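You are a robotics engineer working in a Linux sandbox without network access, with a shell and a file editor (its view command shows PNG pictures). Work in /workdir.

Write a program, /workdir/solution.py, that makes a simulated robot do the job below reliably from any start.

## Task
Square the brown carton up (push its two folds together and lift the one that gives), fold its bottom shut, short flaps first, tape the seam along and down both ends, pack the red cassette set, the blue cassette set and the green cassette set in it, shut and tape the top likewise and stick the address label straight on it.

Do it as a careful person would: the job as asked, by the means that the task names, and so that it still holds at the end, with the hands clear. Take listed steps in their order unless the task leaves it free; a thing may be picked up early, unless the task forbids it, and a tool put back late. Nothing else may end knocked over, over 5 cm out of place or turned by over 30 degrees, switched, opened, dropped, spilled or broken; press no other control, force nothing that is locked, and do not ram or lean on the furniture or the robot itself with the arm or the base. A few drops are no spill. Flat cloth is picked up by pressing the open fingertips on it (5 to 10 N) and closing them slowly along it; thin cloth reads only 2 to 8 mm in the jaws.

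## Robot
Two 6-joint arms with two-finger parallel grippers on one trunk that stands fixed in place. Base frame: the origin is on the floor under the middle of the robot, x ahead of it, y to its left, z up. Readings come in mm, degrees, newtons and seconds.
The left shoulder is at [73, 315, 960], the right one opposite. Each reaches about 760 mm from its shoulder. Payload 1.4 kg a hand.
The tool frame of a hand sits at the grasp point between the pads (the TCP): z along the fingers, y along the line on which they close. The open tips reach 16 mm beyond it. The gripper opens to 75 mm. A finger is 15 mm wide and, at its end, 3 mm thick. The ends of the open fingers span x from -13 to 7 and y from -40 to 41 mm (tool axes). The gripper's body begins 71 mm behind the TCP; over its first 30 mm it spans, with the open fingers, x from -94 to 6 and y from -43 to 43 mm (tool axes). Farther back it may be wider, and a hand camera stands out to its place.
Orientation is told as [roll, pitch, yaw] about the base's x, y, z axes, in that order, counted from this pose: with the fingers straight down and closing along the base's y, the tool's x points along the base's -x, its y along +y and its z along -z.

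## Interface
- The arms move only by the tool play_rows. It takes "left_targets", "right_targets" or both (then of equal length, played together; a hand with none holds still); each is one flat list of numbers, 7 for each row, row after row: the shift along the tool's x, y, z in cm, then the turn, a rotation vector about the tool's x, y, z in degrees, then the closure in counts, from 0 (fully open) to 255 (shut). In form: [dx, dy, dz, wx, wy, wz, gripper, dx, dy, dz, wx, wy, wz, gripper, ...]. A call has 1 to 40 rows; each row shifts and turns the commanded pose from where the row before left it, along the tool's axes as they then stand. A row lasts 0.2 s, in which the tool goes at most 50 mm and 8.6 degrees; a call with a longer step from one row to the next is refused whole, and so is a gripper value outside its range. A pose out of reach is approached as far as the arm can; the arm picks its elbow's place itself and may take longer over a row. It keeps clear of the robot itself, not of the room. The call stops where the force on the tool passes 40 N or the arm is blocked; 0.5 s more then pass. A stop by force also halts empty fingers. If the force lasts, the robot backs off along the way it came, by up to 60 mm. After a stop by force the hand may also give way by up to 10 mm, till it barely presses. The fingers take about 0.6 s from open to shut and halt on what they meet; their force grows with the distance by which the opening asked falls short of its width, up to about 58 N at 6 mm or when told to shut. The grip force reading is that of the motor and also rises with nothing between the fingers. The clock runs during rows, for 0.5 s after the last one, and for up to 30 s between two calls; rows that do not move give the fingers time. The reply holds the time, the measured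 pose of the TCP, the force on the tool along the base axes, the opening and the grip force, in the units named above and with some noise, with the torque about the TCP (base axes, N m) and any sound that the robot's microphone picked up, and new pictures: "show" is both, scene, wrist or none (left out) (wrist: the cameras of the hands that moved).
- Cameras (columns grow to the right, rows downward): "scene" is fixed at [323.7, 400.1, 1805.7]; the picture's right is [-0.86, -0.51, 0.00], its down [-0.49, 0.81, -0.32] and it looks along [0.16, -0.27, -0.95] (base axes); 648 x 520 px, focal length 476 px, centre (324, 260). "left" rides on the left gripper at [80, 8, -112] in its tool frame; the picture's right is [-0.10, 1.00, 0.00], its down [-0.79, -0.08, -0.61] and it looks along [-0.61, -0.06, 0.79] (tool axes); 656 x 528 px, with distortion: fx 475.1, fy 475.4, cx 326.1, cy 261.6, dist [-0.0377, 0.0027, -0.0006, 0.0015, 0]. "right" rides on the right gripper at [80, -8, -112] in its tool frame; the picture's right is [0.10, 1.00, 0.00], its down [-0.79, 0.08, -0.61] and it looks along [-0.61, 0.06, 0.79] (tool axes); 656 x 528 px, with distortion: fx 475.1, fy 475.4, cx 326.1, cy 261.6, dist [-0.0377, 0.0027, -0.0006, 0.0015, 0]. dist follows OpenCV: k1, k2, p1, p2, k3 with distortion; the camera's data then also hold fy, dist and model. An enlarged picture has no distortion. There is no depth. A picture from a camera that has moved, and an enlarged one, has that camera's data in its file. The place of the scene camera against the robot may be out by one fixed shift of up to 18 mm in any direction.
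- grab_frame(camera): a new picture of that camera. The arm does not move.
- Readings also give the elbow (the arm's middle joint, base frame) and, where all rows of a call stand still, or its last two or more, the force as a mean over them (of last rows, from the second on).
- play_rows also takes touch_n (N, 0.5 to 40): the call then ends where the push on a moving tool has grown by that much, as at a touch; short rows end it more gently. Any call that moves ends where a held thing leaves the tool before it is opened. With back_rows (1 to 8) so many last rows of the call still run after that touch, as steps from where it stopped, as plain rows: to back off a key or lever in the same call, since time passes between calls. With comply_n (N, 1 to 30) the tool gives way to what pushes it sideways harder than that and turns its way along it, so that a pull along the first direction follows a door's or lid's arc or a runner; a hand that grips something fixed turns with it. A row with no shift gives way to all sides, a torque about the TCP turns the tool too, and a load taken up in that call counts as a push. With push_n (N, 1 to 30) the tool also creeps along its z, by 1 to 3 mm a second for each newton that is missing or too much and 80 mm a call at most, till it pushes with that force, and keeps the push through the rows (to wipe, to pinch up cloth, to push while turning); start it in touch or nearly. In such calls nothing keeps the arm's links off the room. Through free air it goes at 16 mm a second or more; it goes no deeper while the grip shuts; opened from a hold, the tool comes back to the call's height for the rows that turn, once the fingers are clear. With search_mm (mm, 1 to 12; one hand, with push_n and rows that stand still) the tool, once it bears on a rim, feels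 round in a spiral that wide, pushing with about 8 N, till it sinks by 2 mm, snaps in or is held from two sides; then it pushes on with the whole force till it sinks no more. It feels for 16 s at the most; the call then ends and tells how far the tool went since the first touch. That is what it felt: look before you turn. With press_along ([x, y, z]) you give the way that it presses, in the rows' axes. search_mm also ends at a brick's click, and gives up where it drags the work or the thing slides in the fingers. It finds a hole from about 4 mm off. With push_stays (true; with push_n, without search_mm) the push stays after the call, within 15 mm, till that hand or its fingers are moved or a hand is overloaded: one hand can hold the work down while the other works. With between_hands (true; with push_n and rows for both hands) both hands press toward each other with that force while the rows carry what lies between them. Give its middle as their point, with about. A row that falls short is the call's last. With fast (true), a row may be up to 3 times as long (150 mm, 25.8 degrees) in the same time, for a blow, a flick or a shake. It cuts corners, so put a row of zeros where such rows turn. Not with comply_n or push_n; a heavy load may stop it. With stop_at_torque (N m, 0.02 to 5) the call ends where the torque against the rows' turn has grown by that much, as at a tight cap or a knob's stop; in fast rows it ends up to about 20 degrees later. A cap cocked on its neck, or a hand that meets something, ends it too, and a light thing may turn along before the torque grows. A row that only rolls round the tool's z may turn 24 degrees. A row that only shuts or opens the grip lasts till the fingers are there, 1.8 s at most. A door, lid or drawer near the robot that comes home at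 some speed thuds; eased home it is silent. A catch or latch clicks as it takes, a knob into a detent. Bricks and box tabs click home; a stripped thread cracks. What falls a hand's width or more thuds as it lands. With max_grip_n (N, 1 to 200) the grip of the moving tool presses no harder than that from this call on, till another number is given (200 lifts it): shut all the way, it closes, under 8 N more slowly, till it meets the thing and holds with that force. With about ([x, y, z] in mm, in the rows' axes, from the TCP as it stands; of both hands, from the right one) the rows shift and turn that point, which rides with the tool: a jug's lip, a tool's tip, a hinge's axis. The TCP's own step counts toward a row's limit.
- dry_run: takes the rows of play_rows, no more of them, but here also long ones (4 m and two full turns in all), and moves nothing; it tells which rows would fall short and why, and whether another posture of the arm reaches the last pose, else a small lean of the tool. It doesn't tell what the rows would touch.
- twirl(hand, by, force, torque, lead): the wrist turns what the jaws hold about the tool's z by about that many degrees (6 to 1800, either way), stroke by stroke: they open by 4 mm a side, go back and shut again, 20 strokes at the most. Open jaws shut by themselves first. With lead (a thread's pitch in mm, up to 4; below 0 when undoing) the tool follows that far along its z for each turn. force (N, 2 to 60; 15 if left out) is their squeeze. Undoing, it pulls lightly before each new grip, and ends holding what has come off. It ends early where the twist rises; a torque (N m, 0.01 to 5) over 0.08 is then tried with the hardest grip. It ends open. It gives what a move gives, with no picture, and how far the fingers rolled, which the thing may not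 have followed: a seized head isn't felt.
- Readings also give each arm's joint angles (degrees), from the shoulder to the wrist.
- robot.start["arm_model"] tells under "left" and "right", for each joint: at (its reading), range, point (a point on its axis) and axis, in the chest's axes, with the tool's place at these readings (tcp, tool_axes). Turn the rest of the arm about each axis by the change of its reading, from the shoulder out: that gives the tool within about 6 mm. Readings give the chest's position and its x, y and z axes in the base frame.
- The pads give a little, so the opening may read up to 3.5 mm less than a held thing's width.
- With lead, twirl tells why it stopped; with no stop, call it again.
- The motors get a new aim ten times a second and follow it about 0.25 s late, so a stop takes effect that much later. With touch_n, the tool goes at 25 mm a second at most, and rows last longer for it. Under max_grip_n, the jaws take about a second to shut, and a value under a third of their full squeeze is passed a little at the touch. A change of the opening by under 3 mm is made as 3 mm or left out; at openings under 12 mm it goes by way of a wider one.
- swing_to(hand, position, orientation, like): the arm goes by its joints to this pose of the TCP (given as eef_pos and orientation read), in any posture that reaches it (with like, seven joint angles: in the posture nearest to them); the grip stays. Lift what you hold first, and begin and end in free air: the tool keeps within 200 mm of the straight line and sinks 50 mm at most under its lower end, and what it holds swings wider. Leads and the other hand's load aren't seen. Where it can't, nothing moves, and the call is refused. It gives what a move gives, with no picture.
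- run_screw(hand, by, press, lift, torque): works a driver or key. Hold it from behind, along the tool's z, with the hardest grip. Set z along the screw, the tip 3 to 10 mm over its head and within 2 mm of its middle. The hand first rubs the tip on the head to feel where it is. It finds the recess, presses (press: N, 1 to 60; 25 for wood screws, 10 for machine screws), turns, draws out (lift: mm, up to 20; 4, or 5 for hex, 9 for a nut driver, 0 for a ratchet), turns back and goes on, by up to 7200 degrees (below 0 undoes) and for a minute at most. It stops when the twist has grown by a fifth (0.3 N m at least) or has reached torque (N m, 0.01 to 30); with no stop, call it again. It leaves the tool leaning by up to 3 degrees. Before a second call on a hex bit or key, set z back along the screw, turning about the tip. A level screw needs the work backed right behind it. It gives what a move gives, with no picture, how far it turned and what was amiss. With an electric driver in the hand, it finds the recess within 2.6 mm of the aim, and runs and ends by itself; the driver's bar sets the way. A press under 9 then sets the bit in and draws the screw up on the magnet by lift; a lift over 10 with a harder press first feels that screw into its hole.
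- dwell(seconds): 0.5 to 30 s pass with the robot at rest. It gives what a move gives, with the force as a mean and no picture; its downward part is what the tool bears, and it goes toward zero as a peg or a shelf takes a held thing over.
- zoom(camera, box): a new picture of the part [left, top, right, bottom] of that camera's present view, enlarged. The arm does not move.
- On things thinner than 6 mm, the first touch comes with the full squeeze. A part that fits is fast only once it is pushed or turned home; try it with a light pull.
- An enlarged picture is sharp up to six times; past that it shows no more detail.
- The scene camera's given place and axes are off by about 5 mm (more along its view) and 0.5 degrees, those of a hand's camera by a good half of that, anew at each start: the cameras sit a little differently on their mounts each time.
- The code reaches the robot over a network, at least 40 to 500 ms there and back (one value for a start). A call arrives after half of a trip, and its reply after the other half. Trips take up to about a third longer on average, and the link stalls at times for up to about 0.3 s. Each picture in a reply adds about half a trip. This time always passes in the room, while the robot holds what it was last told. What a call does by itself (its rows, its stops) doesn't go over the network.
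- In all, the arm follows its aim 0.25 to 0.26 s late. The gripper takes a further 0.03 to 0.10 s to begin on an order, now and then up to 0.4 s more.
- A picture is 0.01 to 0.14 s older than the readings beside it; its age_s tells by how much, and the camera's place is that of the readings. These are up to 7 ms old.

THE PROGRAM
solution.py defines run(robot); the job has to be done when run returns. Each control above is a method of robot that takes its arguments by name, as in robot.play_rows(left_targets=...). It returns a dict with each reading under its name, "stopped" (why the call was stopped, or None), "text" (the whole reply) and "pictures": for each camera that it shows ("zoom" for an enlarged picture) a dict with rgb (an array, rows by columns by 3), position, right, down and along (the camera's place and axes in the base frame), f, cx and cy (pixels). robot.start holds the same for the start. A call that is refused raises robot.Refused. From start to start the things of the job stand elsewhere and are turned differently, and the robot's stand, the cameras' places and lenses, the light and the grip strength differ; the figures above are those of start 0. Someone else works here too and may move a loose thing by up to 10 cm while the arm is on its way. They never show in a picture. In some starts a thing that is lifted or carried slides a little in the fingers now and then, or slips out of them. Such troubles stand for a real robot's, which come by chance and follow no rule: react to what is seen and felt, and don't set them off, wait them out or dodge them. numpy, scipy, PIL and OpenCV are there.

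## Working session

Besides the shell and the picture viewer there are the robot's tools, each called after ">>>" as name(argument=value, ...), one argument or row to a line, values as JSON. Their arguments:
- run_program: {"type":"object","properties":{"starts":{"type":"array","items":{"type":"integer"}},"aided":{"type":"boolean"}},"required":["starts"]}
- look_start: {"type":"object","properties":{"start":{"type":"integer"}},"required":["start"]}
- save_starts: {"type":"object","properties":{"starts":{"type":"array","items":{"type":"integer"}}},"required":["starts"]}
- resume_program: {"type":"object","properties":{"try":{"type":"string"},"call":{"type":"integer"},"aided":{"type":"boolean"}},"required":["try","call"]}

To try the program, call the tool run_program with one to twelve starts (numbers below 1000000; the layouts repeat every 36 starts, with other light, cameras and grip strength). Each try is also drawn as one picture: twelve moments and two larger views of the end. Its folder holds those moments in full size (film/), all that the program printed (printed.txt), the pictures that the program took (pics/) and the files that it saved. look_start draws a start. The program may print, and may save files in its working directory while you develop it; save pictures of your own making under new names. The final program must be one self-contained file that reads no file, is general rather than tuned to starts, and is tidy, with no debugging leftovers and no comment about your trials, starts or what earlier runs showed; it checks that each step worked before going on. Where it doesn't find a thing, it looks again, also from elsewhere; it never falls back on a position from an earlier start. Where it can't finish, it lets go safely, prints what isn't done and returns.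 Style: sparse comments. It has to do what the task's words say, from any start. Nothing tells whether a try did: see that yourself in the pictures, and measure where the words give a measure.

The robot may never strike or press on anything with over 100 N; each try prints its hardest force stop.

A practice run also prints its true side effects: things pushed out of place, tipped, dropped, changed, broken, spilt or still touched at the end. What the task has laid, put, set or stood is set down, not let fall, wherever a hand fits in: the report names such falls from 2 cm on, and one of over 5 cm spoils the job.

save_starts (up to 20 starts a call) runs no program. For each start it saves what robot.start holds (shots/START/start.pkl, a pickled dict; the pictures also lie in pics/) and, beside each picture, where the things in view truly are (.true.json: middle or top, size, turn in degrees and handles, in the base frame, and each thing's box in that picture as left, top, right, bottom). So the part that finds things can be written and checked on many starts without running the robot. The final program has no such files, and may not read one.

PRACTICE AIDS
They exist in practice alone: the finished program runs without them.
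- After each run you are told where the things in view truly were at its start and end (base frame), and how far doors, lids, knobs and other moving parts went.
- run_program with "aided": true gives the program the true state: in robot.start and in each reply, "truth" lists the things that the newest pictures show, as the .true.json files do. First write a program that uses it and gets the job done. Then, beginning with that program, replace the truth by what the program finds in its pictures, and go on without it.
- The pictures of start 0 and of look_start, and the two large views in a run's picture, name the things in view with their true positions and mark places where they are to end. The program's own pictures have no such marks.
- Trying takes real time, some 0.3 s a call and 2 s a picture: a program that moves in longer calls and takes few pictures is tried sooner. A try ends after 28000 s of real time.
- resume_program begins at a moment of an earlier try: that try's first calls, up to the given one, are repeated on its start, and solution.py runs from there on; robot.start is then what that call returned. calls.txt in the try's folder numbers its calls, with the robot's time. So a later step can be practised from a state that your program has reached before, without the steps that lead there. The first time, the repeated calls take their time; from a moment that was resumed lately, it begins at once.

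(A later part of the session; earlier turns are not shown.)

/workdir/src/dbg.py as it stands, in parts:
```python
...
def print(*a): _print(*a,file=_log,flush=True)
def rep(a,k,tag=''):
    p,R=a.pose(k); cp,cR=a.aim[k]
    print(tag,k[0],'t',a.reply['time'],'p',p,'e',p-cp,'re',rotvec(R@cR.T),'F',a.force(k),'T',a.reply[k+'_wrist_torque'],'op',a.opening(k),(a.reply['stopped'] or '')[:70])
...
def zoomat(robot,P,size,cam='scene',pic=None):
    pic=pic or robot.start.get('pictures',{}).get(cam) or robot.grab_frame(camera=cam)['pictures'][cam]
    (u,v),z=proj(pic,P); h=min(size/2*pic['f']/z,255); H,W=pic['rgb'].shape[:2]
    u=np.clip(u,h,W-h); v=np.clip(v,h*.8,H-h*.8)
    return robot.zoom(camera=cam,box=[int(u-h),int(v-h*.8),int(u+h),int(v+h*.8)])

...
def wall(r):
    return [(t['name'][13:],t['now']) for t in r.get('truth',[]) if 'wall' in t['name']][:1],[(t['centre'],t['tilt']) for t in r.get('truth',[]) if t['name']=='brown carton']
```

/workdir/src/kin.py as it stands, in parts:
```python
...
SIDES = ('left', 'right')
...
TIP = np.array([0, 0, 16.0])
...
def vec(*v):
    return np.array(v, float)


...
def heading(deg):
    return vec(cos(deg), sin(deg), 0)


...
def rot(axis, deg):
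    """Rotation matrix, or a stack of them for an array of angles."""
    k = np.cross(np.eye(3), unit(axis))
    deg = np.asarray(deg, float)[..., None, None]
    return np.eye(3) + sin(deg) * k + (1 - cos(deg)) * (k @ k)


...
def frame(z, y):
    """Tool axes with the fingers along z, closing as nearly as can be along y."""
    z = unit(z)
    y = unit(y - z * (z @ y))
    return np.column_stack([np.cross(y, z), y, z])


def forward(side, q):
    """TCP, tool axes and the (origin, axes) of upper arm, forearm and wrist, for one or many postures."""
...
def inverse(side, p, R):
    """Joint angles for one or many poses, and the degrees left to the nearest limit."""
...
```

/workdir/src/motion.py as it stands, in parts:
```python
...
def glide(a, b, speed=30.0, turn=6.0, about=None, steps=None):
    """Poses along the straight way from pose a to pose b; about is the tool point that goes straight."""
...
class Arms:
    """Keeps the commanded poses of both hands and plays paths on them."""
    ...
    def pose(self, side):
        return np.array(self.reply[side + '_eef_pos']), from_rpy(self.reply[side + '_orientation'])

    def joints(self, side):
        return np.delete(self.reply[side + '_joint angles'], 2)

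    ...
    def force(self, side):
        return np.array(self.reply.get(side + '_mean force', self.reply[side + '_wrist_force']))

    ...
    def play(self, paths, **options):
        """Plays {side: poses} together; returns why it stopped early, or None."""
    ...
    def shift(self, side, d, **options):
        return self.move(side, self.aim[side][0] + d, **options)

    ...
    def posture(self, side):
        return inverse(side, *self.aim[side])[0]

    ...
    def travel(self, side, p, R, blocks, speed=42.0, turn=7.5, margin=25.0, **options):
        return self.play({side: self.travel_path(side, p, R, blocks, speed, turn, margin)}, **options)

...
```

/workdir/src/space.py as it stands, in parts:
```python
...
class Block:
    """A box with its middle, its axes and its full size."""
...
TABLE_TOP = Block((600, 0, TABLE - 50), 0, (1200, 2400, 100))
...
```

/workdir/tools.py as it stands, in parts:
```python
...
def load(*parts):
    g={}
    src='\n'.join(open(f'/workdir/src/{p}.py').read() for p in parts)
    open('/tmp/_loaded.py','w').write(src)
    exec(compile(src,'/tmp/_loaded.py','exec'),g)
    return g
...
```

```bash
cd /workdir; ls; ls src; ls runs; wc -l src/*
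```

```text
__pycache__
cal1.py
fake.py
g1.py
last.sh
log.sh
log.txt
mk.sh
mont.py
pics
runs
shots
solution.py
src
start0
tab.py
tools.py
cam.py
dbg.py
kin.py
motion.py
space.py
x1.py
x_basic.py
003_start4
004_start4
005_start4
006_start4
007_start16
008_start25
009_start29
010_start25
011_start25
012_start25
013_start13
   24 src/cam.py
   30 src/dbg.py
  117 src/kin.py
  161 src/motion.py
   64 src/space.py
   28 src/x1.py
   31 src/x_basic.py
  455 total
```

```bash
cd /workdir; cat src/kin.py src/space.py src/motion.py
```

```text
import itertools

import cv2
import numpy as np
from scipy import ndimage
from scipy.optimize import least_squares
from scipy.spatial.transform import Rotation as Rot

X, Y, Z = np.eye(3)
SIDES = ('left', 'right')
OTHER = {'left': 'right', 'right': 'left'}
SIGN = {'left': -1.0, 'right': 1.0}
DOWN = np.diag([-1.0, 1.0, -1.0])
AHEAD = np.array([[0, 0, 1.0], [0, 1, 0], [-1, 0, 0]])
LIMITS = np.array([[-148, 173], [-88, 118], [2, 175], [-88, 88], [2, 178], [-118, 118]], float)
UPPER, FORE, FORE_ANGLE = 264.0, np.hypot(245, 60), np.arctan2(60, 245)
TIP = np.array([0, 0, 16.0])
TABLE = 740.0


def vec(*v):
    return np.array(v, float)


def norm(v):
    return np.linalg.norm(v, axis=-1)


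def unit(v):
    return np.asarray(v, float) / norm(v)[..., None]


def sin(deg):
    return np.sin(np.radians(deg))


def cos(deg):
    return np.cos(np.radians(deg))


def heading(deg):
    return vec(cos(deg), sin(deg), 0)


def bearing(v):
    return np.degrees(np.arctan2(v[1], v[0]))


def wrap(deg, period=360.0):
    return (deg + period / 2) % period - period / 2


def rot(axis, deg):
    """Rotation matrix, or a stack of them for an array of angles."""
    k = np.cross(np.eye(3), unit(axis))
    deg = np.asarray(deg, float)[..., None, None]
    return np.eye(3) + sin(deg) * k + (1 - cos(deg)) * (k @ k)


def rotvec(R):
    return np.degrees(Rot.from_matrix(R).as_rotvec())


def from_rotvec(w):
    return Rot.from_rotvec(np.radians(w)).as_matrix()


def from_rpy(rpy):
    return Rot.from_euler('xyz', rpy, degrees=True).as_matrix() @ DOWN


def frame(z, y):
    """Tool axes with the fingers along z, closing as nearly as can be along y."""
    z = unit(z)
    y = unit(y - z * (z @ y))
    return np.column_stack([np.cross(y, z), y, z])


def forward(side, q):
    """TCP, tool axes and the (origin, axes) of upper arm, forearm and wrist, for one or many postures."""
    s, q = SIGN[side], np.moveaxis(np.asarray(q, float), -1, 0)
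    R0 = rot(Z, s * q[0])
    shoulder = vec(60, -300 * s, 960) + R0 @ vec(20, 0, 0)
    R1 = R0 @ rot(Y, q[1])
    elbow = shoulder + R1 @ vec(0, 0, UPPER)
    R2 = R1 @ rot(Y, q[2] - 90)
    wrist = elbow + R2 @ vec(245, 0, 60)
    R3 = R2 @ rot(Y, q[3])
    R5 = R3 @ rot(Z, -s * (q[4] - 90)) @ rot(X, s * q[5])
    tcp = wrist + R3 @ vec(74, 0, 0) + R5 @ vec(166.3, 0, -44)
    return tcp, R5 @ AHEAD, ((shoulder, R1), (elbow, R2), (wrist, R3))


def inverse(side, p, R):
    """Joint angles for one or many poses, and the degrees left to the nearest limit."""
    s = SIGN[side]
    x, y, z = np.moveaxis(p - R @ vec(44, 0, 166.3) - vec(60, -300 * s, 960), -1, 0)
    azimuth = np.degrees(np.arctan2(y, x))
    M = rot(Z, -azimuth) @ R @ AHEAD.T
    pitch = wrap(np.degrees(np.arctan2(-M[..., 2, 0], M[..., 0, 0])) - 60) + 60
    yaw = np.degrees(np.arcsin(np.clip(M[..., 1, 0], -1, 1)))
    M = rot(Z, -yaw) @ rot(Y, -pitch) @ M
    roll = np.degrees(np.arctan2(M[..., 2, 1], M[..., 1, 1]))
    r, h = np.hypot(x, y) - 20 - 74 * cos(pitch), z + 74 * sin(pitch)
    d = np.hypot(r, h)
    bend = np.arccos(np.clip((d * d - UPPER ** 2 - FORE ** 2) / (2 * UPPER * FORE), -1, 1))
    lean = np.degrees(np.arctan2(r, h) - np.arctan2(FORE * np.sin(bend), UPPER + FORE * np.cos(bend)))
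    elbow = np.degrees(bend + FORE_ANGLE)
    q = np.stack([s * azimuth, lean, elbow, pitch - lean - elbow + 90, 90 - s * yaw, s * roll], -1)
    room = np.minimum(q - LIMITS[:, 0], LIMITS[:, 1] - q).min(-1)
    return q, np.minimum(room, (UPPER + FORE - d) / 2)


def jacobian(side, q):
    """Shift in mm and turn in degrees of the tool for each degree of each joint."""
    p, R, _ = forward(side, np.vstack([q, q + 0.01 * np.eye(6)]))
    return np.hstack([p[1:] - p[0], rotvec(R[1:] @ R[0].T)]).T / 0.01
# Balls (x, y, z, radius) that cover the arm's links, the hand and one finger.
LINK_BALLS = (
    np.array([(0, 0, z, 42) for z in (70, 135, 200, 264)], float),
    np.array([(x, 0, 60, r) for x, r in ((40, 40), (90, 34), (140, 32), (190, 34), (245, 44))], float),
    np.array([(40, 0, 0, 34), (74, 0, 38, 34), (74, 0, 62, 32)], float))
HAND_BALLS = np.array([(x, y, -78, 14) for x in (-83, -57, -31, -5) for y in (-31, 0, 31)]
                      + [(-85, 0, -102, 14), (-44, 0, -112, 30), (-44, 0, -140, 30), (-44, 0, -168, 34)]
                      + [(x, 0, -126, 9) for x in (5, 25, 45, 65)] + [(88, 0, -123, 21)], float)
FINGER_BALLS = np.array([(1, 1, 12, 4), (2, 2, -3, 4), (-16, 2, -3, 4), (0, 5, -25, 6), (-16, 5, -25, 6),
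                         (-34, 5, -25, 6), (-3, 10, -50, 10), (-27, 10, -50, 10), (-52, 10, -50, 10),
                         (-84, 10, -61, 10)], float)


class Block:
    """A box with its middle, its axes and its full size."""

    def __init__(self, middle, axes, size):
        self.middle, self.size = np.array(middle, float), np.array(size, float)
        self.axes = rot(Z, axes) if np.isscalar(axes) else axes

    def distance(self, points):
        d = np.abs((points - self.middle) @ self.axes) - self.size / 2
        return norm(np.maximum(d, 0)) + np.minimum(d.max(-1), 0)


def place_balls(balls, p, R):
    centres = p[..., None, :] + balls[:, :3] @ np.swapaxes(R, -1, -2)
    return np.concatenate([centres, np.broadcast_to(balls[:, 3:], centres.shape[:-1] + (1,))], -1)


def arm_balls(side, q, width, load=None, tips=True):
    """Balls round the arm in postures q; without tips the finger ends are left out."""
    p, R, links = forward(side, q)
    finger = FINGER_BALLS[0 if tips else 3:] + vec(0, width / 2, 0, 0)
    hand = [HAND_BALLS, finger, finger * vec(1, -1, 1, 1)] + ([] if load is None else [load])
    parts = [place_balls(b, *link) for b, link in zip(LINK_BALLS, links)]
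    return np.concatenate(parts + [place_balls(np.concatenate(hand), p, R)], -2)


def gap(balls, blocks):
    """The least distance between the balls and the blocks."""
    least = np.full(balls.shape[:-2], 1e3)
    for block in blocks:
        least = np.minimum(least, (block.distance(balls[..., :3]) - balls[..., 3]).min(-1))
    return least


def gap_between(a, b):
    d = norm(a[..., :, None, :3] - b[..., None, :, :3])
    return (d - a[..., :, None, 3] - b[..., None, :, 3]).min((-1, -2))


TABLE_TOP = Block((600, 0, TABLE - 50), 0, (1200, 2400, 100))
ROBOT_BODY = [Block((0, 0, 870), 0, (330, 900, 50)), Block((0, 0, 1200), 0, (70, 70, 700)),
              Block((0, 0, 1620), 0, (260, 420, 220))]


def hand(azimuth, tilt, roll=0.0):
    """Tool axes: fingers lean from straight down toward azimuth, then the hand rolls about them."""
    return rot(Z, azimuth) @ rot(Y, -np.asarray(tilt, float)) @ DOWN @ rot(Z, roll)


def hands(azimuths, tilts, rolls):
    return hand(*np.array(list(itertools.product(azimuths, tilts, rolls)), float).T)
class Trouble(Exception):
    """A step did not work."""


def glide(a, b, speed=30.0, turn=6.0, about=None, steps=None):
    """Poses along the straight way from pose a to pose b; about is the tool point that goes straight."""
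    about = np.zeros(3) if about is None else about
    w = rotvec(a[1].T @ b[1])
    pa, pb = a[0] + a[1] @ about, b[0] + b[1] @ about
    far = max(np.linalg.norm(pb - pa), np.linalg.norm(b[0] - a[0]))
    n = steps or int(max(1, np.ceil(far / speed), np.ceil(np.linalg.norm(w) / turn)))
    path = []
    for t in np.arange(1, n + 1) / n:
        R = a[1] @ from_rotvec(w * t)
        path.append((pa + (pb - pa) * t - R @ about, R))
    return path


class Arms:
    """Keeps the commanded poses of both hands and plays paths on them."""

    def __init__(self, robot):
        self.robot = robot
        self.reply = robot.start
        self.aim = {s: self.pose(s) for s in SIDES}
        self.closure = {s: 0 if self.opening(s) > 70 else 255 for s in SIDES}
        self.load = {s: None for s in SIDES}
        self.random = np.random.default_rng(0)

    def pose(self, side):
        return np.array(self.reply[side + '_eef_pos']), from_rpy(self.reply[side + '_orientation'])

    def joints(self, side):
        return np.delete(self.reply[side + '_joint angles'], 2)

    def opening(self, side):
        return self.reply[side + '_opening']

    def force(self, side):
        return np.array(self.reply.get(side + '_mean force', self.reply[side + '_wrist_force']))

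    def rows(self, side, path):
        p0, R0 = self.aim[side]
        rows = []
        for p, R, *closure in path:
            if closure:
                self.closure[side] = closure[0]
            rows += [*(R0.T @ (p - p0) / 10), *rotvec(R0.T @ R), self.closure[side]]
            p0, R0 = p, R
        return [float(v) for v in rows]

    def play(self, paths, **options):
        """Plays {side: poses} together; returns why it stopped early, or None."""
        count = max(len(p) for p in paths.values())
        paths = {s: list(p) + [p[-1] if p else self.aim[s]] * (count - len(p)) for s, p in paths.items()}
        for first in range(0, count, 40):
            part = {s: p[first:first + 40] for s, p in paths.items()}
            targets = {s + '_targets': self.rows(s, p) for s, p in part.items()}
            self.reply = self.robot.play_rows(**targets, **options)
            stopped = self.reply['stopped']
            for s, p in part.items():
                self.aim[s] = self.pose(s) if stopped else p[-1][:2]
            if stopped:
                return stopped
        return None

    def move(self, side, p, R=None, speed=30.0, turn=6.0, about=None, rest=0, **options):
        goal = (np.array(p, float), self.aim[side][1] if R is None else R)
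        return self.play({side: glide(self.aim[side], goal, speed, turn, about) + [goal] * rest}, **options)

    def shift(self, side, d, **options):
        return self.move(side, self.aim[side][0] + d, **options)

    def grip(self, side, width, **options):
        self.closure[side] = int(np.clip(255 * (1 - width / 75), 0, 255))
        self.play({side: [self.aim[side]]}, **options)
        return self.opening(side)

    def posture(self, side):
        return inverse(side, *self.aim[side])[0]

    def width(self, side):
        return max(self.opening(side), 75 * (1 - self.closure[side] / 255))

    def balls(self, side):
        return arm_balls(side, self.posture(side), self.width(side), self.load[side])

    def clearance(self, side, q, blocks, other=True):
        balls = arm_balls(side, q, self.width(side), self.load[side])
        clear = np.minimum(gap(balls, blocks), gap(balls[..., 4:, :], ROBOT_BODY))
        return np.minimum(clear, gap_between(balls, self.balls(OTHER[side])) - 5) if other else clear

    def route(self, side, goal, blocks, margin=25.0):
        """Postures from here to the goal between which the joints can turn evenly without a knock."""
        start = self.posture(side)
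        ends = np.clip(self.clearance(side, np.array([start, goal]), blocks) - 3, -50, margin)
        tcp = forward(side, np.array([start, goal]))[0]

        def free(a, b):
            q = np.linspace(a, b, int(np.abs(a - b).max() / 2.5) + 2)
            p = forward(side, q)[0]
            need = np.minimum(margin, (ends + 0.2 * norm(p[:, None] - tcp)).min(-1))
            return (self.clearance(side, q, blocks) >= need).all()

        if free(start, goal):
            return [start, goal]
        trees = [[start]], [[goal]]
        for pose, tree in zip((self.aim[side], forward(side, goal)), trees):
            for d in (Z * 60, Z * 150, pose[1][:, 2] * -80, pose[1][:, 2] * -80 + Z * 80):
                q, room = inverse(side, pose[0] + d, pose[1])
                if room > 1 and free(tree[0][0], q):
                    tree.append([tree[0][0], q])
        pairs = sorted(itertools.product(*trees), key=lambda t: len(t[0]) + len(t[1]))
        for a, b in pairs:
            if free(a[-1], b[-1]):
                return a + b[::-1]
        for attempt in range(400):
            q = (start + goal) / 2 + vec(0, -20, -10, 0, 0, 0) + self.random.normal(0, 12 + attempt / 10, 6)
            q = np.clip(q, LIMITS[:, 0] + 8, LIMITS[:, 1] - 8)
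            q[2] = max(q[2], 35)
            if self.clearance(side, q, blocks) < margin or norm(inverse(side, *forward(side, q)[:2])[0] - q) > 1:
                continue
            reached = []
            for tree in trees:
                branch = next((b for b in tree[:12] if free(b[-1], q)), None)
                if branch is not None:
                    reached.append(branch)
                    tree.append(branch + [q])
            if len(reached) == 2:
                return reached[0] + [q] + reached[1][::-1]
        raise Trouble(f'no free way for the {side} arm')

    def travel_path(self, side, p, R, blocks, speed=42.0, turn=7.5, margin=25.0):
        goal, room = inverse(side, np.array(p, float), R)
        if room < 0:
            raise Trouble(f'a place is out of reach of the {side} arm')
        stops = self.route(side, goal, blocks, margin)
        q = np.concatenate([np.linspace(a, b, 60) for a, b in zip(stops, stops[1:])])
        ps, Rs, _ = forward(side, q)
        cost = np.maximum.reduce([norm(np.diff(ps, axis=0)) / speed, np.abs(np.diff(q, axis=0)).max(-1) / 12,
                                  norm(rotvec(np.swapaxes(Rs[:-1], 1, 2) @ Rs[1:])) / turn])
        cost = np.concatenate([[0], np.cumsum(cost + 1e-6)])
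        at = np.linspace(0, cost[-1], int(cost[-1]) + 2)[1:]
        at = np.insert(at, -1, at[-1] - 0.3 * at[0])
        return list(zip(*forward(side, np.column_stack([np.interp(at, cost, j) for j in q.T]))[:2]))

    def travel(self, side, p, R, blocks, speed=42.0, turn=7.5, margin=25.0, **options):
        return self.play({side: self.travel_path(side, p, R, blocks, speed, turn, margin)}, **options)

    def score(self, side, p, R, width, blocks, touched=(), other=True, load=None):
        """How good paths (last but one axis of p) are: joint room and clearance, capped where ample."""
        q, room = inverse(side, p, R)
        score = np.minimum(room.min(-1), 15) - 30 * (np.abs(np.diff(q, axis=-2)) > 120).any((-1, -2))
        for part in np.array_split(np.flatnonzero(score > 0), 1 + room.size // 400):
            balls = arm_balls(side, q[part], width, load)
            clear = np.minimum(gap(balls, blocks), gap(balls[..., 4:, :], ROBOT_BODY))
            clear = np.minimum(clear, gap(arm_balls(side, q[part], width, tips=False), touched) + 6)
            if other:
                clear = np.minimum(clear, gap_between(balls, self.balls(OTHER[side])) - 8)
            score[part] = np.minimum(score[part], clear.min(-1) * 0.75)
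        return score
```

```bash
cd /workdir; cat src/cam.py src/dbg.py src/x1.py; cat fake.py mk.sh log.sh last.sh
```

```text
class View:
    """A picture without distortion and the camera that took it."""

    def __init__(self, picture):
        self.rgb = np.ascontiguousarray(picture['rgb'])
        self.K = np.array([[picture['f'], 0, picture['cx'] - 0.5],
                           [0, picture.get('fy', picture['f']), picture['cy'] - 0.5], [0, 0, 1]])
        if picture.get('dist') is not None:
            self.rgb = cv2.undistort(self.rgb, self.K, np.array(picture['dist'], float))
        self.p = np.array(picture['position'], float)
        self.R = Rot.from_matrix(np.column_stack([picture[k] for k in ('right', 'down', 'along')])).as_matrix()
        self.size = self.rgb.shape[1::-1]

    def project(self, points):
        d = (np.asarray(points, float) - self.p) @ self.R
        return d[..., :2] / np.maximum(d[..., 2:], 1.0) * self.K.diagonal()[:2] + self.K[:2, 2]

    def rays(self, pixels):
        xy = (np.asarray(pixels, float) - self.K[:2, 2]) / self.K.diagonal()[:2]
        return np.concatenate([xy, np.ones_like(xy[..., :1])], -1) @ self.R.T

    def on_level(self, pixels, z):
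        d = self.rays(pixels)
        return self.p + d * (z - self.p[2]) / d[..., 2:]
np.set_printoptions(precision=1,suppress=True,linewidth=200)
import pickle
_log=open('log.txt','w')
_print=print
def print(*a): _print(*a,file=_log,flush=True)
def rep(a,k,tag=''):
    p,R=a.pose(k); cp,cR=a.aim[k]
    print(tag,k[0],'t',a.reply['time'],'p',p,'e',p-cp,'re',rotvec(R@cR.T),'F',a.force(k),'T',a.reply[k+'_wrist_torque'],'op',a.opening(k),(a.reply['stopped'] or '')[:70])
def truth(r,*names):
    for t in r.get('truth',[]):
        if any(n in t['name'] for n in names): print('  ',t['name'].replace('brown carton','bc'),{k:v for k,v in t.items() if k in('centre','yaw','tilt','now')})
def angles(r):
    print('  ',' '.join(t['name'].replace('brown carton ','').replace(' flap','').replace(' ','-')+':%d'%t['now'] for t in r.get('truth',[]) if 'now' in t),[(t['centre'],t['yaw'],t['tilt']) for t in r.get('truth',[]) if t['name']=='brown carton'])
def proj(pic,P):
    d=np.array(P)-pic['position']; z=d@pic['along']
    return vec(pic['cx']+pic['f']*(d@pic['right'])/z,pic['cy']+pic['f']*(d@pic['down'])/z),z
def zoomat(robot,P,size,cam='scene',pic=None):
    pic=pic or robot.start.get('pictures',{}).get(cam) or robot.grab_frame(camera=cam)['pictures'][cam]
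    (u,v),z=proj(pic,P); h=min(size/2*pic['f']/z,255); H,W=pic['rgb'].shape[:2]
    u=np.clip(u,h,W-h); v=np.clip(v,h*.8,H-h*.8)
    return robot.zoom(camera=cam,box=[int(u-h),int(v-h*.8),int(u+h),int(v+h*.8)])

def true_blocks(things):
    return [Block(t['centre'],t['yaw'],t['size']) for t in things if t['name'] in('cassette set','label feeder','red tape gun','leaflet')]
def torq(a,k):
    q=a.joints(k); J=jacobian(k,q)
    tau=J[:3].T@a.force(k)/1000*57.3+J[3:].T@np.array(a.reply[k+'_wrist_torque'])
    print('   dq',q-a.posture(k),'tau',np.array2string(tau,precision=2))
def wall(r):
    return [(t['name'][13:],t['now']) for t in r.get('truth',[]) if 'wall' in t['name']][:1],[(t['centre'],t['tilt']) for t in r.get('truth',[]) if t['name']=='brown carton']
OB=[Block((334,405,776),-81,(112,37,72)),Block((346,212,776),174,(112,37,72)),Block((508,344,776),-116,(112,37,72)),Block((325,-416,777),-71,(120,140,76)),Block((570,-400,769),-79,(307,125,58)),Block((850,50,873),-94,(420,193,265))]
def run(robot):
    a=Arms(robot)
    c=vec(487,71,740); u=heading(-88); v=np.cross(Z,u)
    RL=rot(u,15)@frame(-Z,-v); RR=rot(u,15)@frame(-Z,v)
    if RL[0,2]<0: RL=rot(u,-30)@RL; RR=rot(u,-30)@RR
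    if RL[:,0]@u<0: RL,RR=RR,RL
    pl=c-u*114-RL@TIP; pr=c+u*254-RR@TIP
    a.closure={s:255 for s in SIDES}; base={}
    for s,p,R in(('left',pl,RL),('right',pr,RR)):
        assert a.score(s,p[None,None],R[None,None],0,OB,[TABLE_TOP],other=False)>4
        a.travel(s,p+Z*50,R,OB+[TABLE_TOP]); a.shift(s,-Z*35,speed=15)
        a.shift(s,-Z*30,touch_n=4,speed=3); rep(a,s); base[s]=(a.aim[s][0],R)
    D={'left':u,'right':-u}
    a.play({s:glide(a.aim[s],(base[s][0]+Z*3,base[s][1]),5) for s in SIDES})
    for k in range(22):
        paths={}
        for s in SIDES:
            p,R=a.pose(s); e=base[s][0]+Z*1.5-p; along=-e@D[s]; e-=u*(e@u)
            F=-a.force(s)@D[s]
            adv=0 if F>28 else (7 if along<14 else 3)
            q0=a.posture(s); q1=inverse(s,p+e+D[s]*adv,base[s][1])[0]
            goal=forward(s,q0+(q1-a.joints(s)))[:2]
            paths[s]=glide(a.aim[s],goal,steps=3)+[goal]*2
        a.play(paths,show='scene'); print(k,wall(a.reply),a.force('left'),a.force('right'),[(a.pose(s)[0]-base[s][0]).round(1).tolist() for s in SIDES],[rotvec(a.pose(s)[1]@base[s][1].T).round().tolist()[0] for s in SIDES],a.reply['stopped'] or '')
        if a.reply['stopped'] or along>45 or 12<wall(a.reply)[0][0][1]<168: break
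    for s in SIDES: torq(a,s)
    zoomat(robot,c+u*70,500)
# kinematic dry run of solution.py: reports rows out of reach
import sys,pickle,copy
import numpy as np
g={}; exec(compile(open('/workdir/solution.py').read(),'solution.py','exec'),g)
g['to_rpy']=lambda R: g['Rot'].from_matrix(R@g['DOWN']).as_euler('xyz',degrees=True)
class Fake:
    class Refused(Exception): pass
    def __init__(s,arg):
        s.start=pickle.load(open(f'/workdir/shots/{arg}/start.pkl','rb')); s.r=copy.copy(s.start); s.n=0
        s.P={k:(np.array(s.r[k+'_eef_pos']),g['from_rpy'](s.r[k+'_orientation'])) for k in g['SIDES']}
    def play_rows(s,**kw):
        s.n+=1
        for k in g['SIDES']:
            rows=kw.get(k+'_targets')
            if not rows: continue
            p,R=s.P[k]; worst=(99,)
            for i,r in enumerate(np.reshape(rows,(-1,7))):
                if np.linalg.norm(r[:3])>5 or np.linalg.norm(r[3:6])>8.6: print('!!LONG',s.n,k,i,r)
                p=p+R@r[:3]*10; R=R@g['from_rotvec'](r[3:6]); q,room=g['inverse'](k,p,R)
                if room<worst[0]: worst=(room,i,p.round(),q.round())
            if worst[0]<2: print('!!REACH call',s.n,k,worst)
            s.P[k]=(p,R); s.r=dict(s.r); s.r[k+'_eef_pos']=list(p); s.r[k+'_orientation']=list(g['to_rpy'](R)); s.r[k+'_joint angles']=list(np.insert(q,2,0))
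        return s.r
    def __getattr__(s,n): return lambda **k: s.r
for n in('rep','angles','truth','torq'): g[n]=lambda *a,**k:None
g['wall']=lambda r:([('x',2)],0)
g['run'](Fake(sys.argv[1]))
#!/bin/bash
cd /workdir; for f in "$@"; do cat src/$f.py; echo; echo; done > solution.py; python3 -m py_compile solution.py
#!/bin/bash
cd /workdir; d=$(ls -dt runs/* | head -1); echo $d; cut -c1-${2:-190} $d/log.txt | tail -${1:-60}
#!/bin/bash
# last.sh COLS WIDTH [glob] : montage of the pictures of the newest run
cd /workdir; d=$(ls -dt runs/* | head -1); python3 mont.py $1 $2 $(ls $d/pics/${3:-*zoom}.png | tail -${4:-24})
```

```bash
cd /workdir; cat runs/013_start13/log.txt | tail -12 | cut -c1-220; python3 - <<'E'
import json
for t in json.load(open('/workdir/shots/13/pics/000_scene.true.json')) if True else []:
    print(t)
E
ls shots/13 shots/13/pics runs/013_start13; cat runs/013_start13/printed.txt | tail -30 | cut -c1-250
```

```text
12 ([('left wall', 2.0)], [([486.0, 71.0, 742.0], 0)]) [ 0.9 15.3  3. ] [  0.2 -16.5   5. ] [[0.6, -16.9, 1.3], [-0.5, 17.1, 0.7]] [1.0, -0.0] 
13 ([('left wall', 2.0)], [([486.0, 71.0, 742.0], 0)]) [-0.7 17.6  1.9] [ -0.5 -17.4   3.8] [[0.5, -17.5, 1.2], [-0.8, 17.6, 0.7]] [1.0, -1.0] 
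14 ([('left wall', 2.0)], [([486.0, 71.0, 742.0], 0)]) [-1.  18.4  6.1] [  1.4 -19.1   5.4] [[0.4, -17.7, 0.9], [-0.8, 18.2, 1.1]] [1.0, -1.0] 
15 ([('left wall', 2.0)], [([486.0, 71.0, 742.0], 0)]) [-2.2 19.1  5. ] [  0.3 -20.8   7.2] [[0.4, -17.8, 0.9], [-1.1, 18.9, 0.9]] [0.0, -1.0] 
16 ([('left wall', 2.0)], [([486.0, 71.0, 742.0], 0)]) [-1.1 20.2  6. ] [  0.2 -21.3   5.7] [[0.4, -18.5, 1.0], [-1.2, 19.2, 1.0]] [0.0, -1.0] 
17 ([('left wall', 2.0)], [([486.0, 71.0, 742.0], 0)]) [-1.2 21.5  7.4] [ -0.8 -21.4   5.8] [[0.2, -18.9, 0.9], [-1.1, 19.1, 0.7]] [0.0, -1.0] 
18 ([('left wall', 2.0)], [([486.0, 71.0, 742.0], 0)]) [-0.3 23.1  7.8] [  1.2 -23.2   9.6] [[0.3, -19.4, 0.6], [-1.0, 19.7, 0.9]] [1.0, -1.0] 
19 ([('left wall', 2.0)], [([486.0, 71.0, 742.0], 0)]) [-2.5 23.7  6.6] [  0.8 -23.3   8.4] [[0.3, -19.5, 0.6], [-0.9, 20.0, 1.0]] [1.0, -1.0] 
20 ([('left wall', 2.0)], [([486.0, 71.0, 742.0], 0)]) [-3.3 23.9  7.5] [ -1.4 -26.3   8.5] [[0.5, -19.5, 0.6], [-1.1, 20.6, 0.8]] [1.0, -1.0] 
21 ([('left wall', 2.0)], [([486.0, 71.0, 742.0], 0)]) [-1.4 25.   5.7] [  1.5 -26.5   9.5] [[0.6, -19.9, 1.1], [-1.2, 21.0, 0.9]] [1.0, -1.0] 
   dq [-1.6 -0.3 -0.   5.3 17.5  0.7] tau [-10.41  -0.9    1.59   1.35   4.04   0.09]
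   dq [-2.1 -0.1 -0.3  4.  17.4  0.2] tau [-11.59  -3.07  -0.46   0.54   4.08   0.13]
time_s
things
runs/013_start13:
calls.txt
film
film.png
log.txt
pics
printed.txt
solution.py

shots/13:
pics
start.pkl

shots/13/pics:
000_left.json
000_left.png
000_left.true.json
000_right.json
000_right.png
000_right.true.json
000_scene.json
000_scene.png
000_scene.true.json
```

```bash
cd /workdir; python3 - <<'E'
import json
for t in json.load(open('/workdir/shots/13/pics/000_scene.true.json'))['things']:
    print({k:v for k,v in t.items() if k!='box'})
E
cat > src/x1.py <<'E'
OB=[Block((334,405,776),-81,(112,37,72)),Block((346,212,776),174,(112,37,72)),Block((508,344,776),-116,(112,37,72)),Block((325,-416,777),-71,(120,140,76)),Block((570,-400,769),-79,(307,125,58)),Block((850,50,873),-94,(420,193,265))]
def run(robot):
    a=Arms(robot)
    c=vec(487,71,740); u=heading(-88); v=np.cross(Z,u)
    RL=rot(u,15)@frame(-Z,-v); RR=rot(u,15)@frame(-Z,v)
    if RL[0,2]<0: RL=rot(u,-30)@RL; RR=rot(u,-30)@RR
    if RL[:,0]@u<0: RL,RR=RR,RL
    pl=c-u*114-RL@TIP; pr=c+u*254-RR@TIP
    a.closure={s:255 for s in SIDES}; base={}
    for s,p,R in(('left',pl,RL),('right',pr,RR)):
        a.travel(s,p+Z*50,R,OB+[TABLE_TOP]); a.shift(s,-Z*35,speed=15)
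        a.shift(s,-Z*30,touch_n=4,speed=3); rep(a,s); base[s]=(a.aim[s][0],R)
    D={'left':u,'right':-u}
    a.play({s:glide(a.aim[s],(base[s][0]+Z*3,base[s][1]),5) for s in SIDES})
    lifts=[(0,0)]*24+[(0,z) for z in (3,6,9,12,16,20,25,30,20,10,0,0)]+[(z,0) for z in (3,6,9,12,16,20,25,30,35,40)]
    for k,lift in enumerate(lifts):
        paths={}
        for s,dz in zip(SIDES,lift):
            p,R=a.pose(s); e=base[s][0]+Z*(2+dz)-p; along=-e@D[s]; e-=u*(e@u)
            F=-a.force(s)@D[s]
            adv=0 if F>28 else (7 if along<14 else 4)
            q0=a.posture(s); q1=inverse(s,p+e+D[s]*adv,base[s][1])[0]
            goal=forward(s,q0+(q1-a.joints(s)))[:2]
            paths[s]=glide(a.aim[s],goal,steps=3)+[goal]*2
        a.play(paths,**({'show':'scene'} if k>=23 else {}))
        if k<23: continue
        print(k,wall(a.reply),a.force('left'),a.force('right'),[(a.pose(s)[0]-base[s][0]).round(1).tolist() for s in SIDES],a.reply['stopped'] or '')
        if a.reply['stopped'] or along>45 or 12<wall(a.reply)[0][0][1]<168: break
    zoomat(robot,c+u*70,500)
E
./mk.sh kin space motion dbg x1
```

```text
{'name': 'brown carton', 'centre': [487.0, 71.0, 742.0], 'size': [200.0, 96.0, 4.0], 'yaw': -88.0, 'tilt': 0, 'foot_top_z': [740.0, 743.0]}
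{'name': 'cassette set', 'centre': [334.0, 405.0, 776.0], 'size': [112.0, 37.0, 72.0], 'yaw': -81.0, 'tilt': 0, 'foot_top_z': [740.0, 812.0]}
{'name': 'brown carton inside', 'top': [444.0, 70.0, 813.0], 'size': [188.0, 128.0], 'yaw': -88.0}
{'name': 'cassette set', 'centre': [346.0, 212.0, 776.0], 'size': [112.0, 37.0, 72.0], 'yaw': 174.0, 'tilt': 0, 'foot_top_z': [740.0, 812.0]}
{'name': 'cassette set', 'centre': [508.0, 344.0, 776.0], 'size': [112.0, 37.0, 72.0], 'yaw': -116.0, 'tilt': 0, 'foot_top_z': [740.0, 812.0]}
{'name': 'address label', 'centre': [305.0, -424.0, 815.0], 'size': [76.0, 114.0, 0.0], 'yaw': -71.0, 'tilt': 0, 'foot_top_z': [814.0, 816.0]}
{'name': 'brown carton back bottom flap', 'centre': [408.0, -72.0, 751.0], 'handles': [[382.0, -105.0, 751.0]], 'moves': 'turns', 'axis': [0.04, -1.0, 0.0], 'pivot': [444.0, -70.0, 751.0], 'now': 0.0, 'shut_open': [90.0, 0.0]}
{'name': 'brown carton front bottom flap', 'centre': [403.0, 68.0, 742.0], 'handles': [[374.0, 100.0, 742.0]], 'moves': 'turns', 'axis': [-0.04, 1.0, 0.0], 'pivot': [438.0, 70.0, 742.0], 'now': 0.0, 'shut_open': [90.0, 0.0]}
{'name': 'brown carton left bottom flap', 'centre': [406.0, 98.0, 748.0], 'handles': [[379.0, 75.0, 749.0]], 'moves': 'turns', 'axis': [0.04, -1.0, 0.03], 'pivot': [441.0, 100.0, 748.0], 'now': 0.0, 'shut_open': [90.0, 0.0]}
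{'name': 'brown carton back wall', 'centre': [492.0, -68.0, 751.0], 'moves': 'turns', 'axis': [-1.0, -0.04, 0.0], 'pivot': [496.0, -168.0, 749.0], 'now': 178.0, 'shut_open': [90.0, 0.0]}
{'name': 'brown carton left wall', 'centre': [485.0, 102.0, 748.0], 'moves': 'turns', 'axis': [-1.0, -0.04, 0.0], 'pivot': [488.0, 32.0, 749.0], 'now': 2.0, 'shut_open': [90.0, 0.0]}
{'name': 'brown carton back top flap', 'centre': [576.0, -65.0, 751.0], 'handles': [[603.0, -64.0, 751.0]], 'moves': 'turns', 'axis': [-0.04, 1.0, 0.0], 'pivot': [540.0, -67.0, 751.0], 'now': 0.0, 'shut_open': [90.0, 0.0]}
{'name': 'brown carton front top flap', 'centre': [570.0, 75.0, 742.0], 'handles': [[598.0, 76.0, 742.0]], 'moves': 'turns', 'axis': [0.04, -1.0, 0.0], 'pivot': [535.0, 73.0, 742.0], 'now': 0.0, 'shut_open': [90.0, 0.0]}
{'name': 'brown carton left top flap', 'centre': [565.0, 105.0, 748.0], 'handles': [[593.0, 106.0, 748.0]], 'moves': 'turns', 'axis': [-0.04, 1.0, -0.03], 'pivot': [530.0, 103.0, 748.0], 'now': 0.0, 'shut_open': [90.0, 0.0]}
{'name': 'label feeder', 'centre': [330.0, -416.0, 777.0], 'size': [120.0, 118.0, 75.0], 'yaw': -71.0, 'tilt': 0, 'foot_top_z': [740.0, 815.0]}
```

>>> run_program(
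  starts=[13],
  aided=true,
)

```text
start 13: the program ran to its end; ended at 58 s after 35 calls; force stops 0; side effects: post carton back is still touched; post carton left is still touched; picture: runs/014_start13/film.png
truly, at the start (base frame, mm): brown carton middle [487.0, 71.0, 742.0], turned -88.0 degrees; cassette set middle [334.0, 405.0, 776.0], turned -81.0 degrees; brown carton inside top [444.0, 70.0, 813.0], turned -88.0 degrees; cassette set middle [346.0, 212.0, 776.0], turned 174.0 degrees; cassette set middle [508.0, 344.0, 776.0], turned -116.0 degrees; address label middle [305.0, -424.0, 815.0], turned -71.0 degrees; brown carton back bottom flap middle [408.0, -72.0, 751.0], turned to 0.0 degrees (shut 90.0, open 0.0); brown carton front bottom flap middle [403.0, 68.0, 742.0], turned to 0.0 degrees (shut 90.0, open 0.0); brown carton left bottom flap middle [406.0, 98.0, 748.0], turned to 0.0 degrees (shut 90.0, open 0.0); brown carton back wall middle [492.0, -68.0, 751.0], turned to 178.0 degrees (shut 90.0, open 0.0); brown carton left wall middle [485.0, 102.0, 748.0], turned to 2.0 degrees (shut 90.0, open 0.0); brown carton back top flap middle [576.0, -65.0, 751.0], turned to 0.0 degrees (shut 90.0, open 0.0); brown carton front top flap middle [570.0, 75.0, 742.0], turned to 0.0 degrees (shut 90.0, open 0.0); brown carton left top flap middle [565.0, 105.0, 748.0], turned to 0.0 degrees (shut 90.0, open 0.0); label feeder middle [330.0, -416.0, 777.0], turned -71.0 degrees
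truly, at the end (base frame, mm): brown carton middle [484.0, 71.0, 742.0], turned -89.0 degrees; cassette set middle [334.0, 405.0, 776.0], turned -81.0 degrees; brown carton inside top [442.0, 70.0, 814.0], turned -89.0 degrees; cassette set middle [346.0, 212.0, 776.0], turned 174.0 degrees; cassette set middle [508.0, 344.0, 776.0], turned -116.0 degrees; brown carton left wall middle [484.0, 101.0, 748.0], turned to 2.0 degrees (shut 90.0, open 0.0); brown carton back wall middle [486.0, -69.0, 751.0], turned to 178.0 degrees (shut 90.0, open 0.0); brown carton left bottom flap middle [404.0, 100.0, 748.0], turned to 0.0 degrees (shut 90.0, open 0.0); brown carton left top flap middle [564.0, 102.0, 748.0], turned to 0.0 degrees (shut 90.0, open 0.0); brown carton back bottom flap middle [403.0, -70.0, 751.0], turned to 0.0 degrees (shut 90.0, open 0.0); brown carton front bottom flap middle [400.0, 69.0, 742.0], turned to 0.0 degrees (shut 90.0, open 0.0); brown carton front top flap middle [568.0, 72.0, 742.0], turned to 0.1 degrees (shut 90.0, open 0.0); brown carton back top flap middle [570.0, -68.0, 751.0], turned to 0.0 degrees (shut 90.0, open 0.0); label feeder middle [330.0, -416.0, 777.0], turned -71.0 degrees; red tape gun middle [538.0, -452.0, 769.0], turned -99.0 degrees; leaflet middle [754.0, -14.0, 873.0], turned -98.0 degrees
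truly, parts that move: brown carton back bottom flap turns from 90 (shut) to 0 (open) degrees: 0 at the start, 0 to 0 on the way, 0 at the end; brown carton front bottom flap turns from 90 (shut) to 0 (open) degrees: 0 at the start, 0 to 0 on the way, 0 at the end; brown carton left bottom flap turns from 90 (shut) to 0 (open) degrees: 0 at the start, 0 to 0 on the way, 0 at the end; brown carton back wall turns from 90 (shut) to 0 (open) degrees: 178 at the start, 178 to 178 on the way, 178 at the end; brown carton left wall turns from 90 (shut) to 0 (open) degrees: 2 at the start, 2 to 2 on the way, 2 at the end; brown carton back top flap turns from 90 (shut) to 0 (open) degrees: 0 at the start, 0 to 0 on the way, 0 at the end; brown carton front top flap turns from 90 (shut) to 0 (open) degrees: 0 at the start, 0 to 0.1 on the way, 0.1 at the end; brown carton left top flap turns from 90 (shut) to 0 (open) degrees: 0 at the start, 0 to 0 on the way, 0 at the end
```

```bash
cd /workdir; ./log.sh 30 170
```

```text
runs/014_start13
 l t 6.9 p [479.6 184.1 758.6] e [0. 0. 0.] re [0. 0. 0.] F [0.2 0.5 2.4] T [0.03, 0.02, 0.0] op 0.0 stopped in row 7 (left hand): the force on the tool changed by as muc
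 r t 13.1 p [ 491.1 -182.7  761. ] e [0. 0. 0.] re [0. 0. 0.] F [-0.5  0.1  2.6] T [-0.03, -0.02, -0.01] op 0.0 stopped in row 6 (right hand): the force on the tool chang
23 ([('left wall', 2.0)], [([487.0, 71.0, 742.0], 0)]) [-0.8 28.6 10.2] [  2.7 -28.7   6.3] [[0.7, -21.6, 1.5], [-1.0, 22.7, 1.9]] 
24 ([('left wall', 2.0)], [([487.0, 71.0, 742.0], 0)]) [-0.9 28.2  8.6] [ -0.2 -26.2   2.6] [[0.7, -21.2, 1.8], [-0.9, 22.3, 2.4]] 
25 ([('left wall', 2.0)], [([485.0, 71.0, 742.0], 0)]) [-1.  28.   8.1] [ -0.7 -27.3   0.4] [[0.7, -21.2, 1.8], [-6.2, 22.6, 4.4]] 
26 ([('left wall', 2.0)], [([484.0, 71.0, 742.0], 0)]) [-2.6 29.3  4.1] [  3.  -28.5  -0.4] [[1.2, -12.2, 1.1], [-9.5, 13.1, 4.4]] stopped in row 5 (left hand): the arm w
```

```bash
cd /workdir; python3 - <<'E'
s=open('src/x1.py').read()
s=s.replace("[(0,0)]*24+[(0,z) for z in (3,6,9,12,16,20,25,30,20,10,0,0)]+[(z,0) for z in (3,6,9,12,16,20,25,30,35,40)]","[(0,0)]*14+[(0,z) for z in (4,8,12,18,25,35,45,30,15,0,0)]+[(z,0) for z in (4,8,12,18,25,35,45)]")
s=s.replace("F>28","F>17").replace("k>=23","k>=13").replace("k<23","k<13")
open('src/x1.py','w').write(s)
E
./mk.sh kin space motion dbg x1
```

```text
(no output)
```

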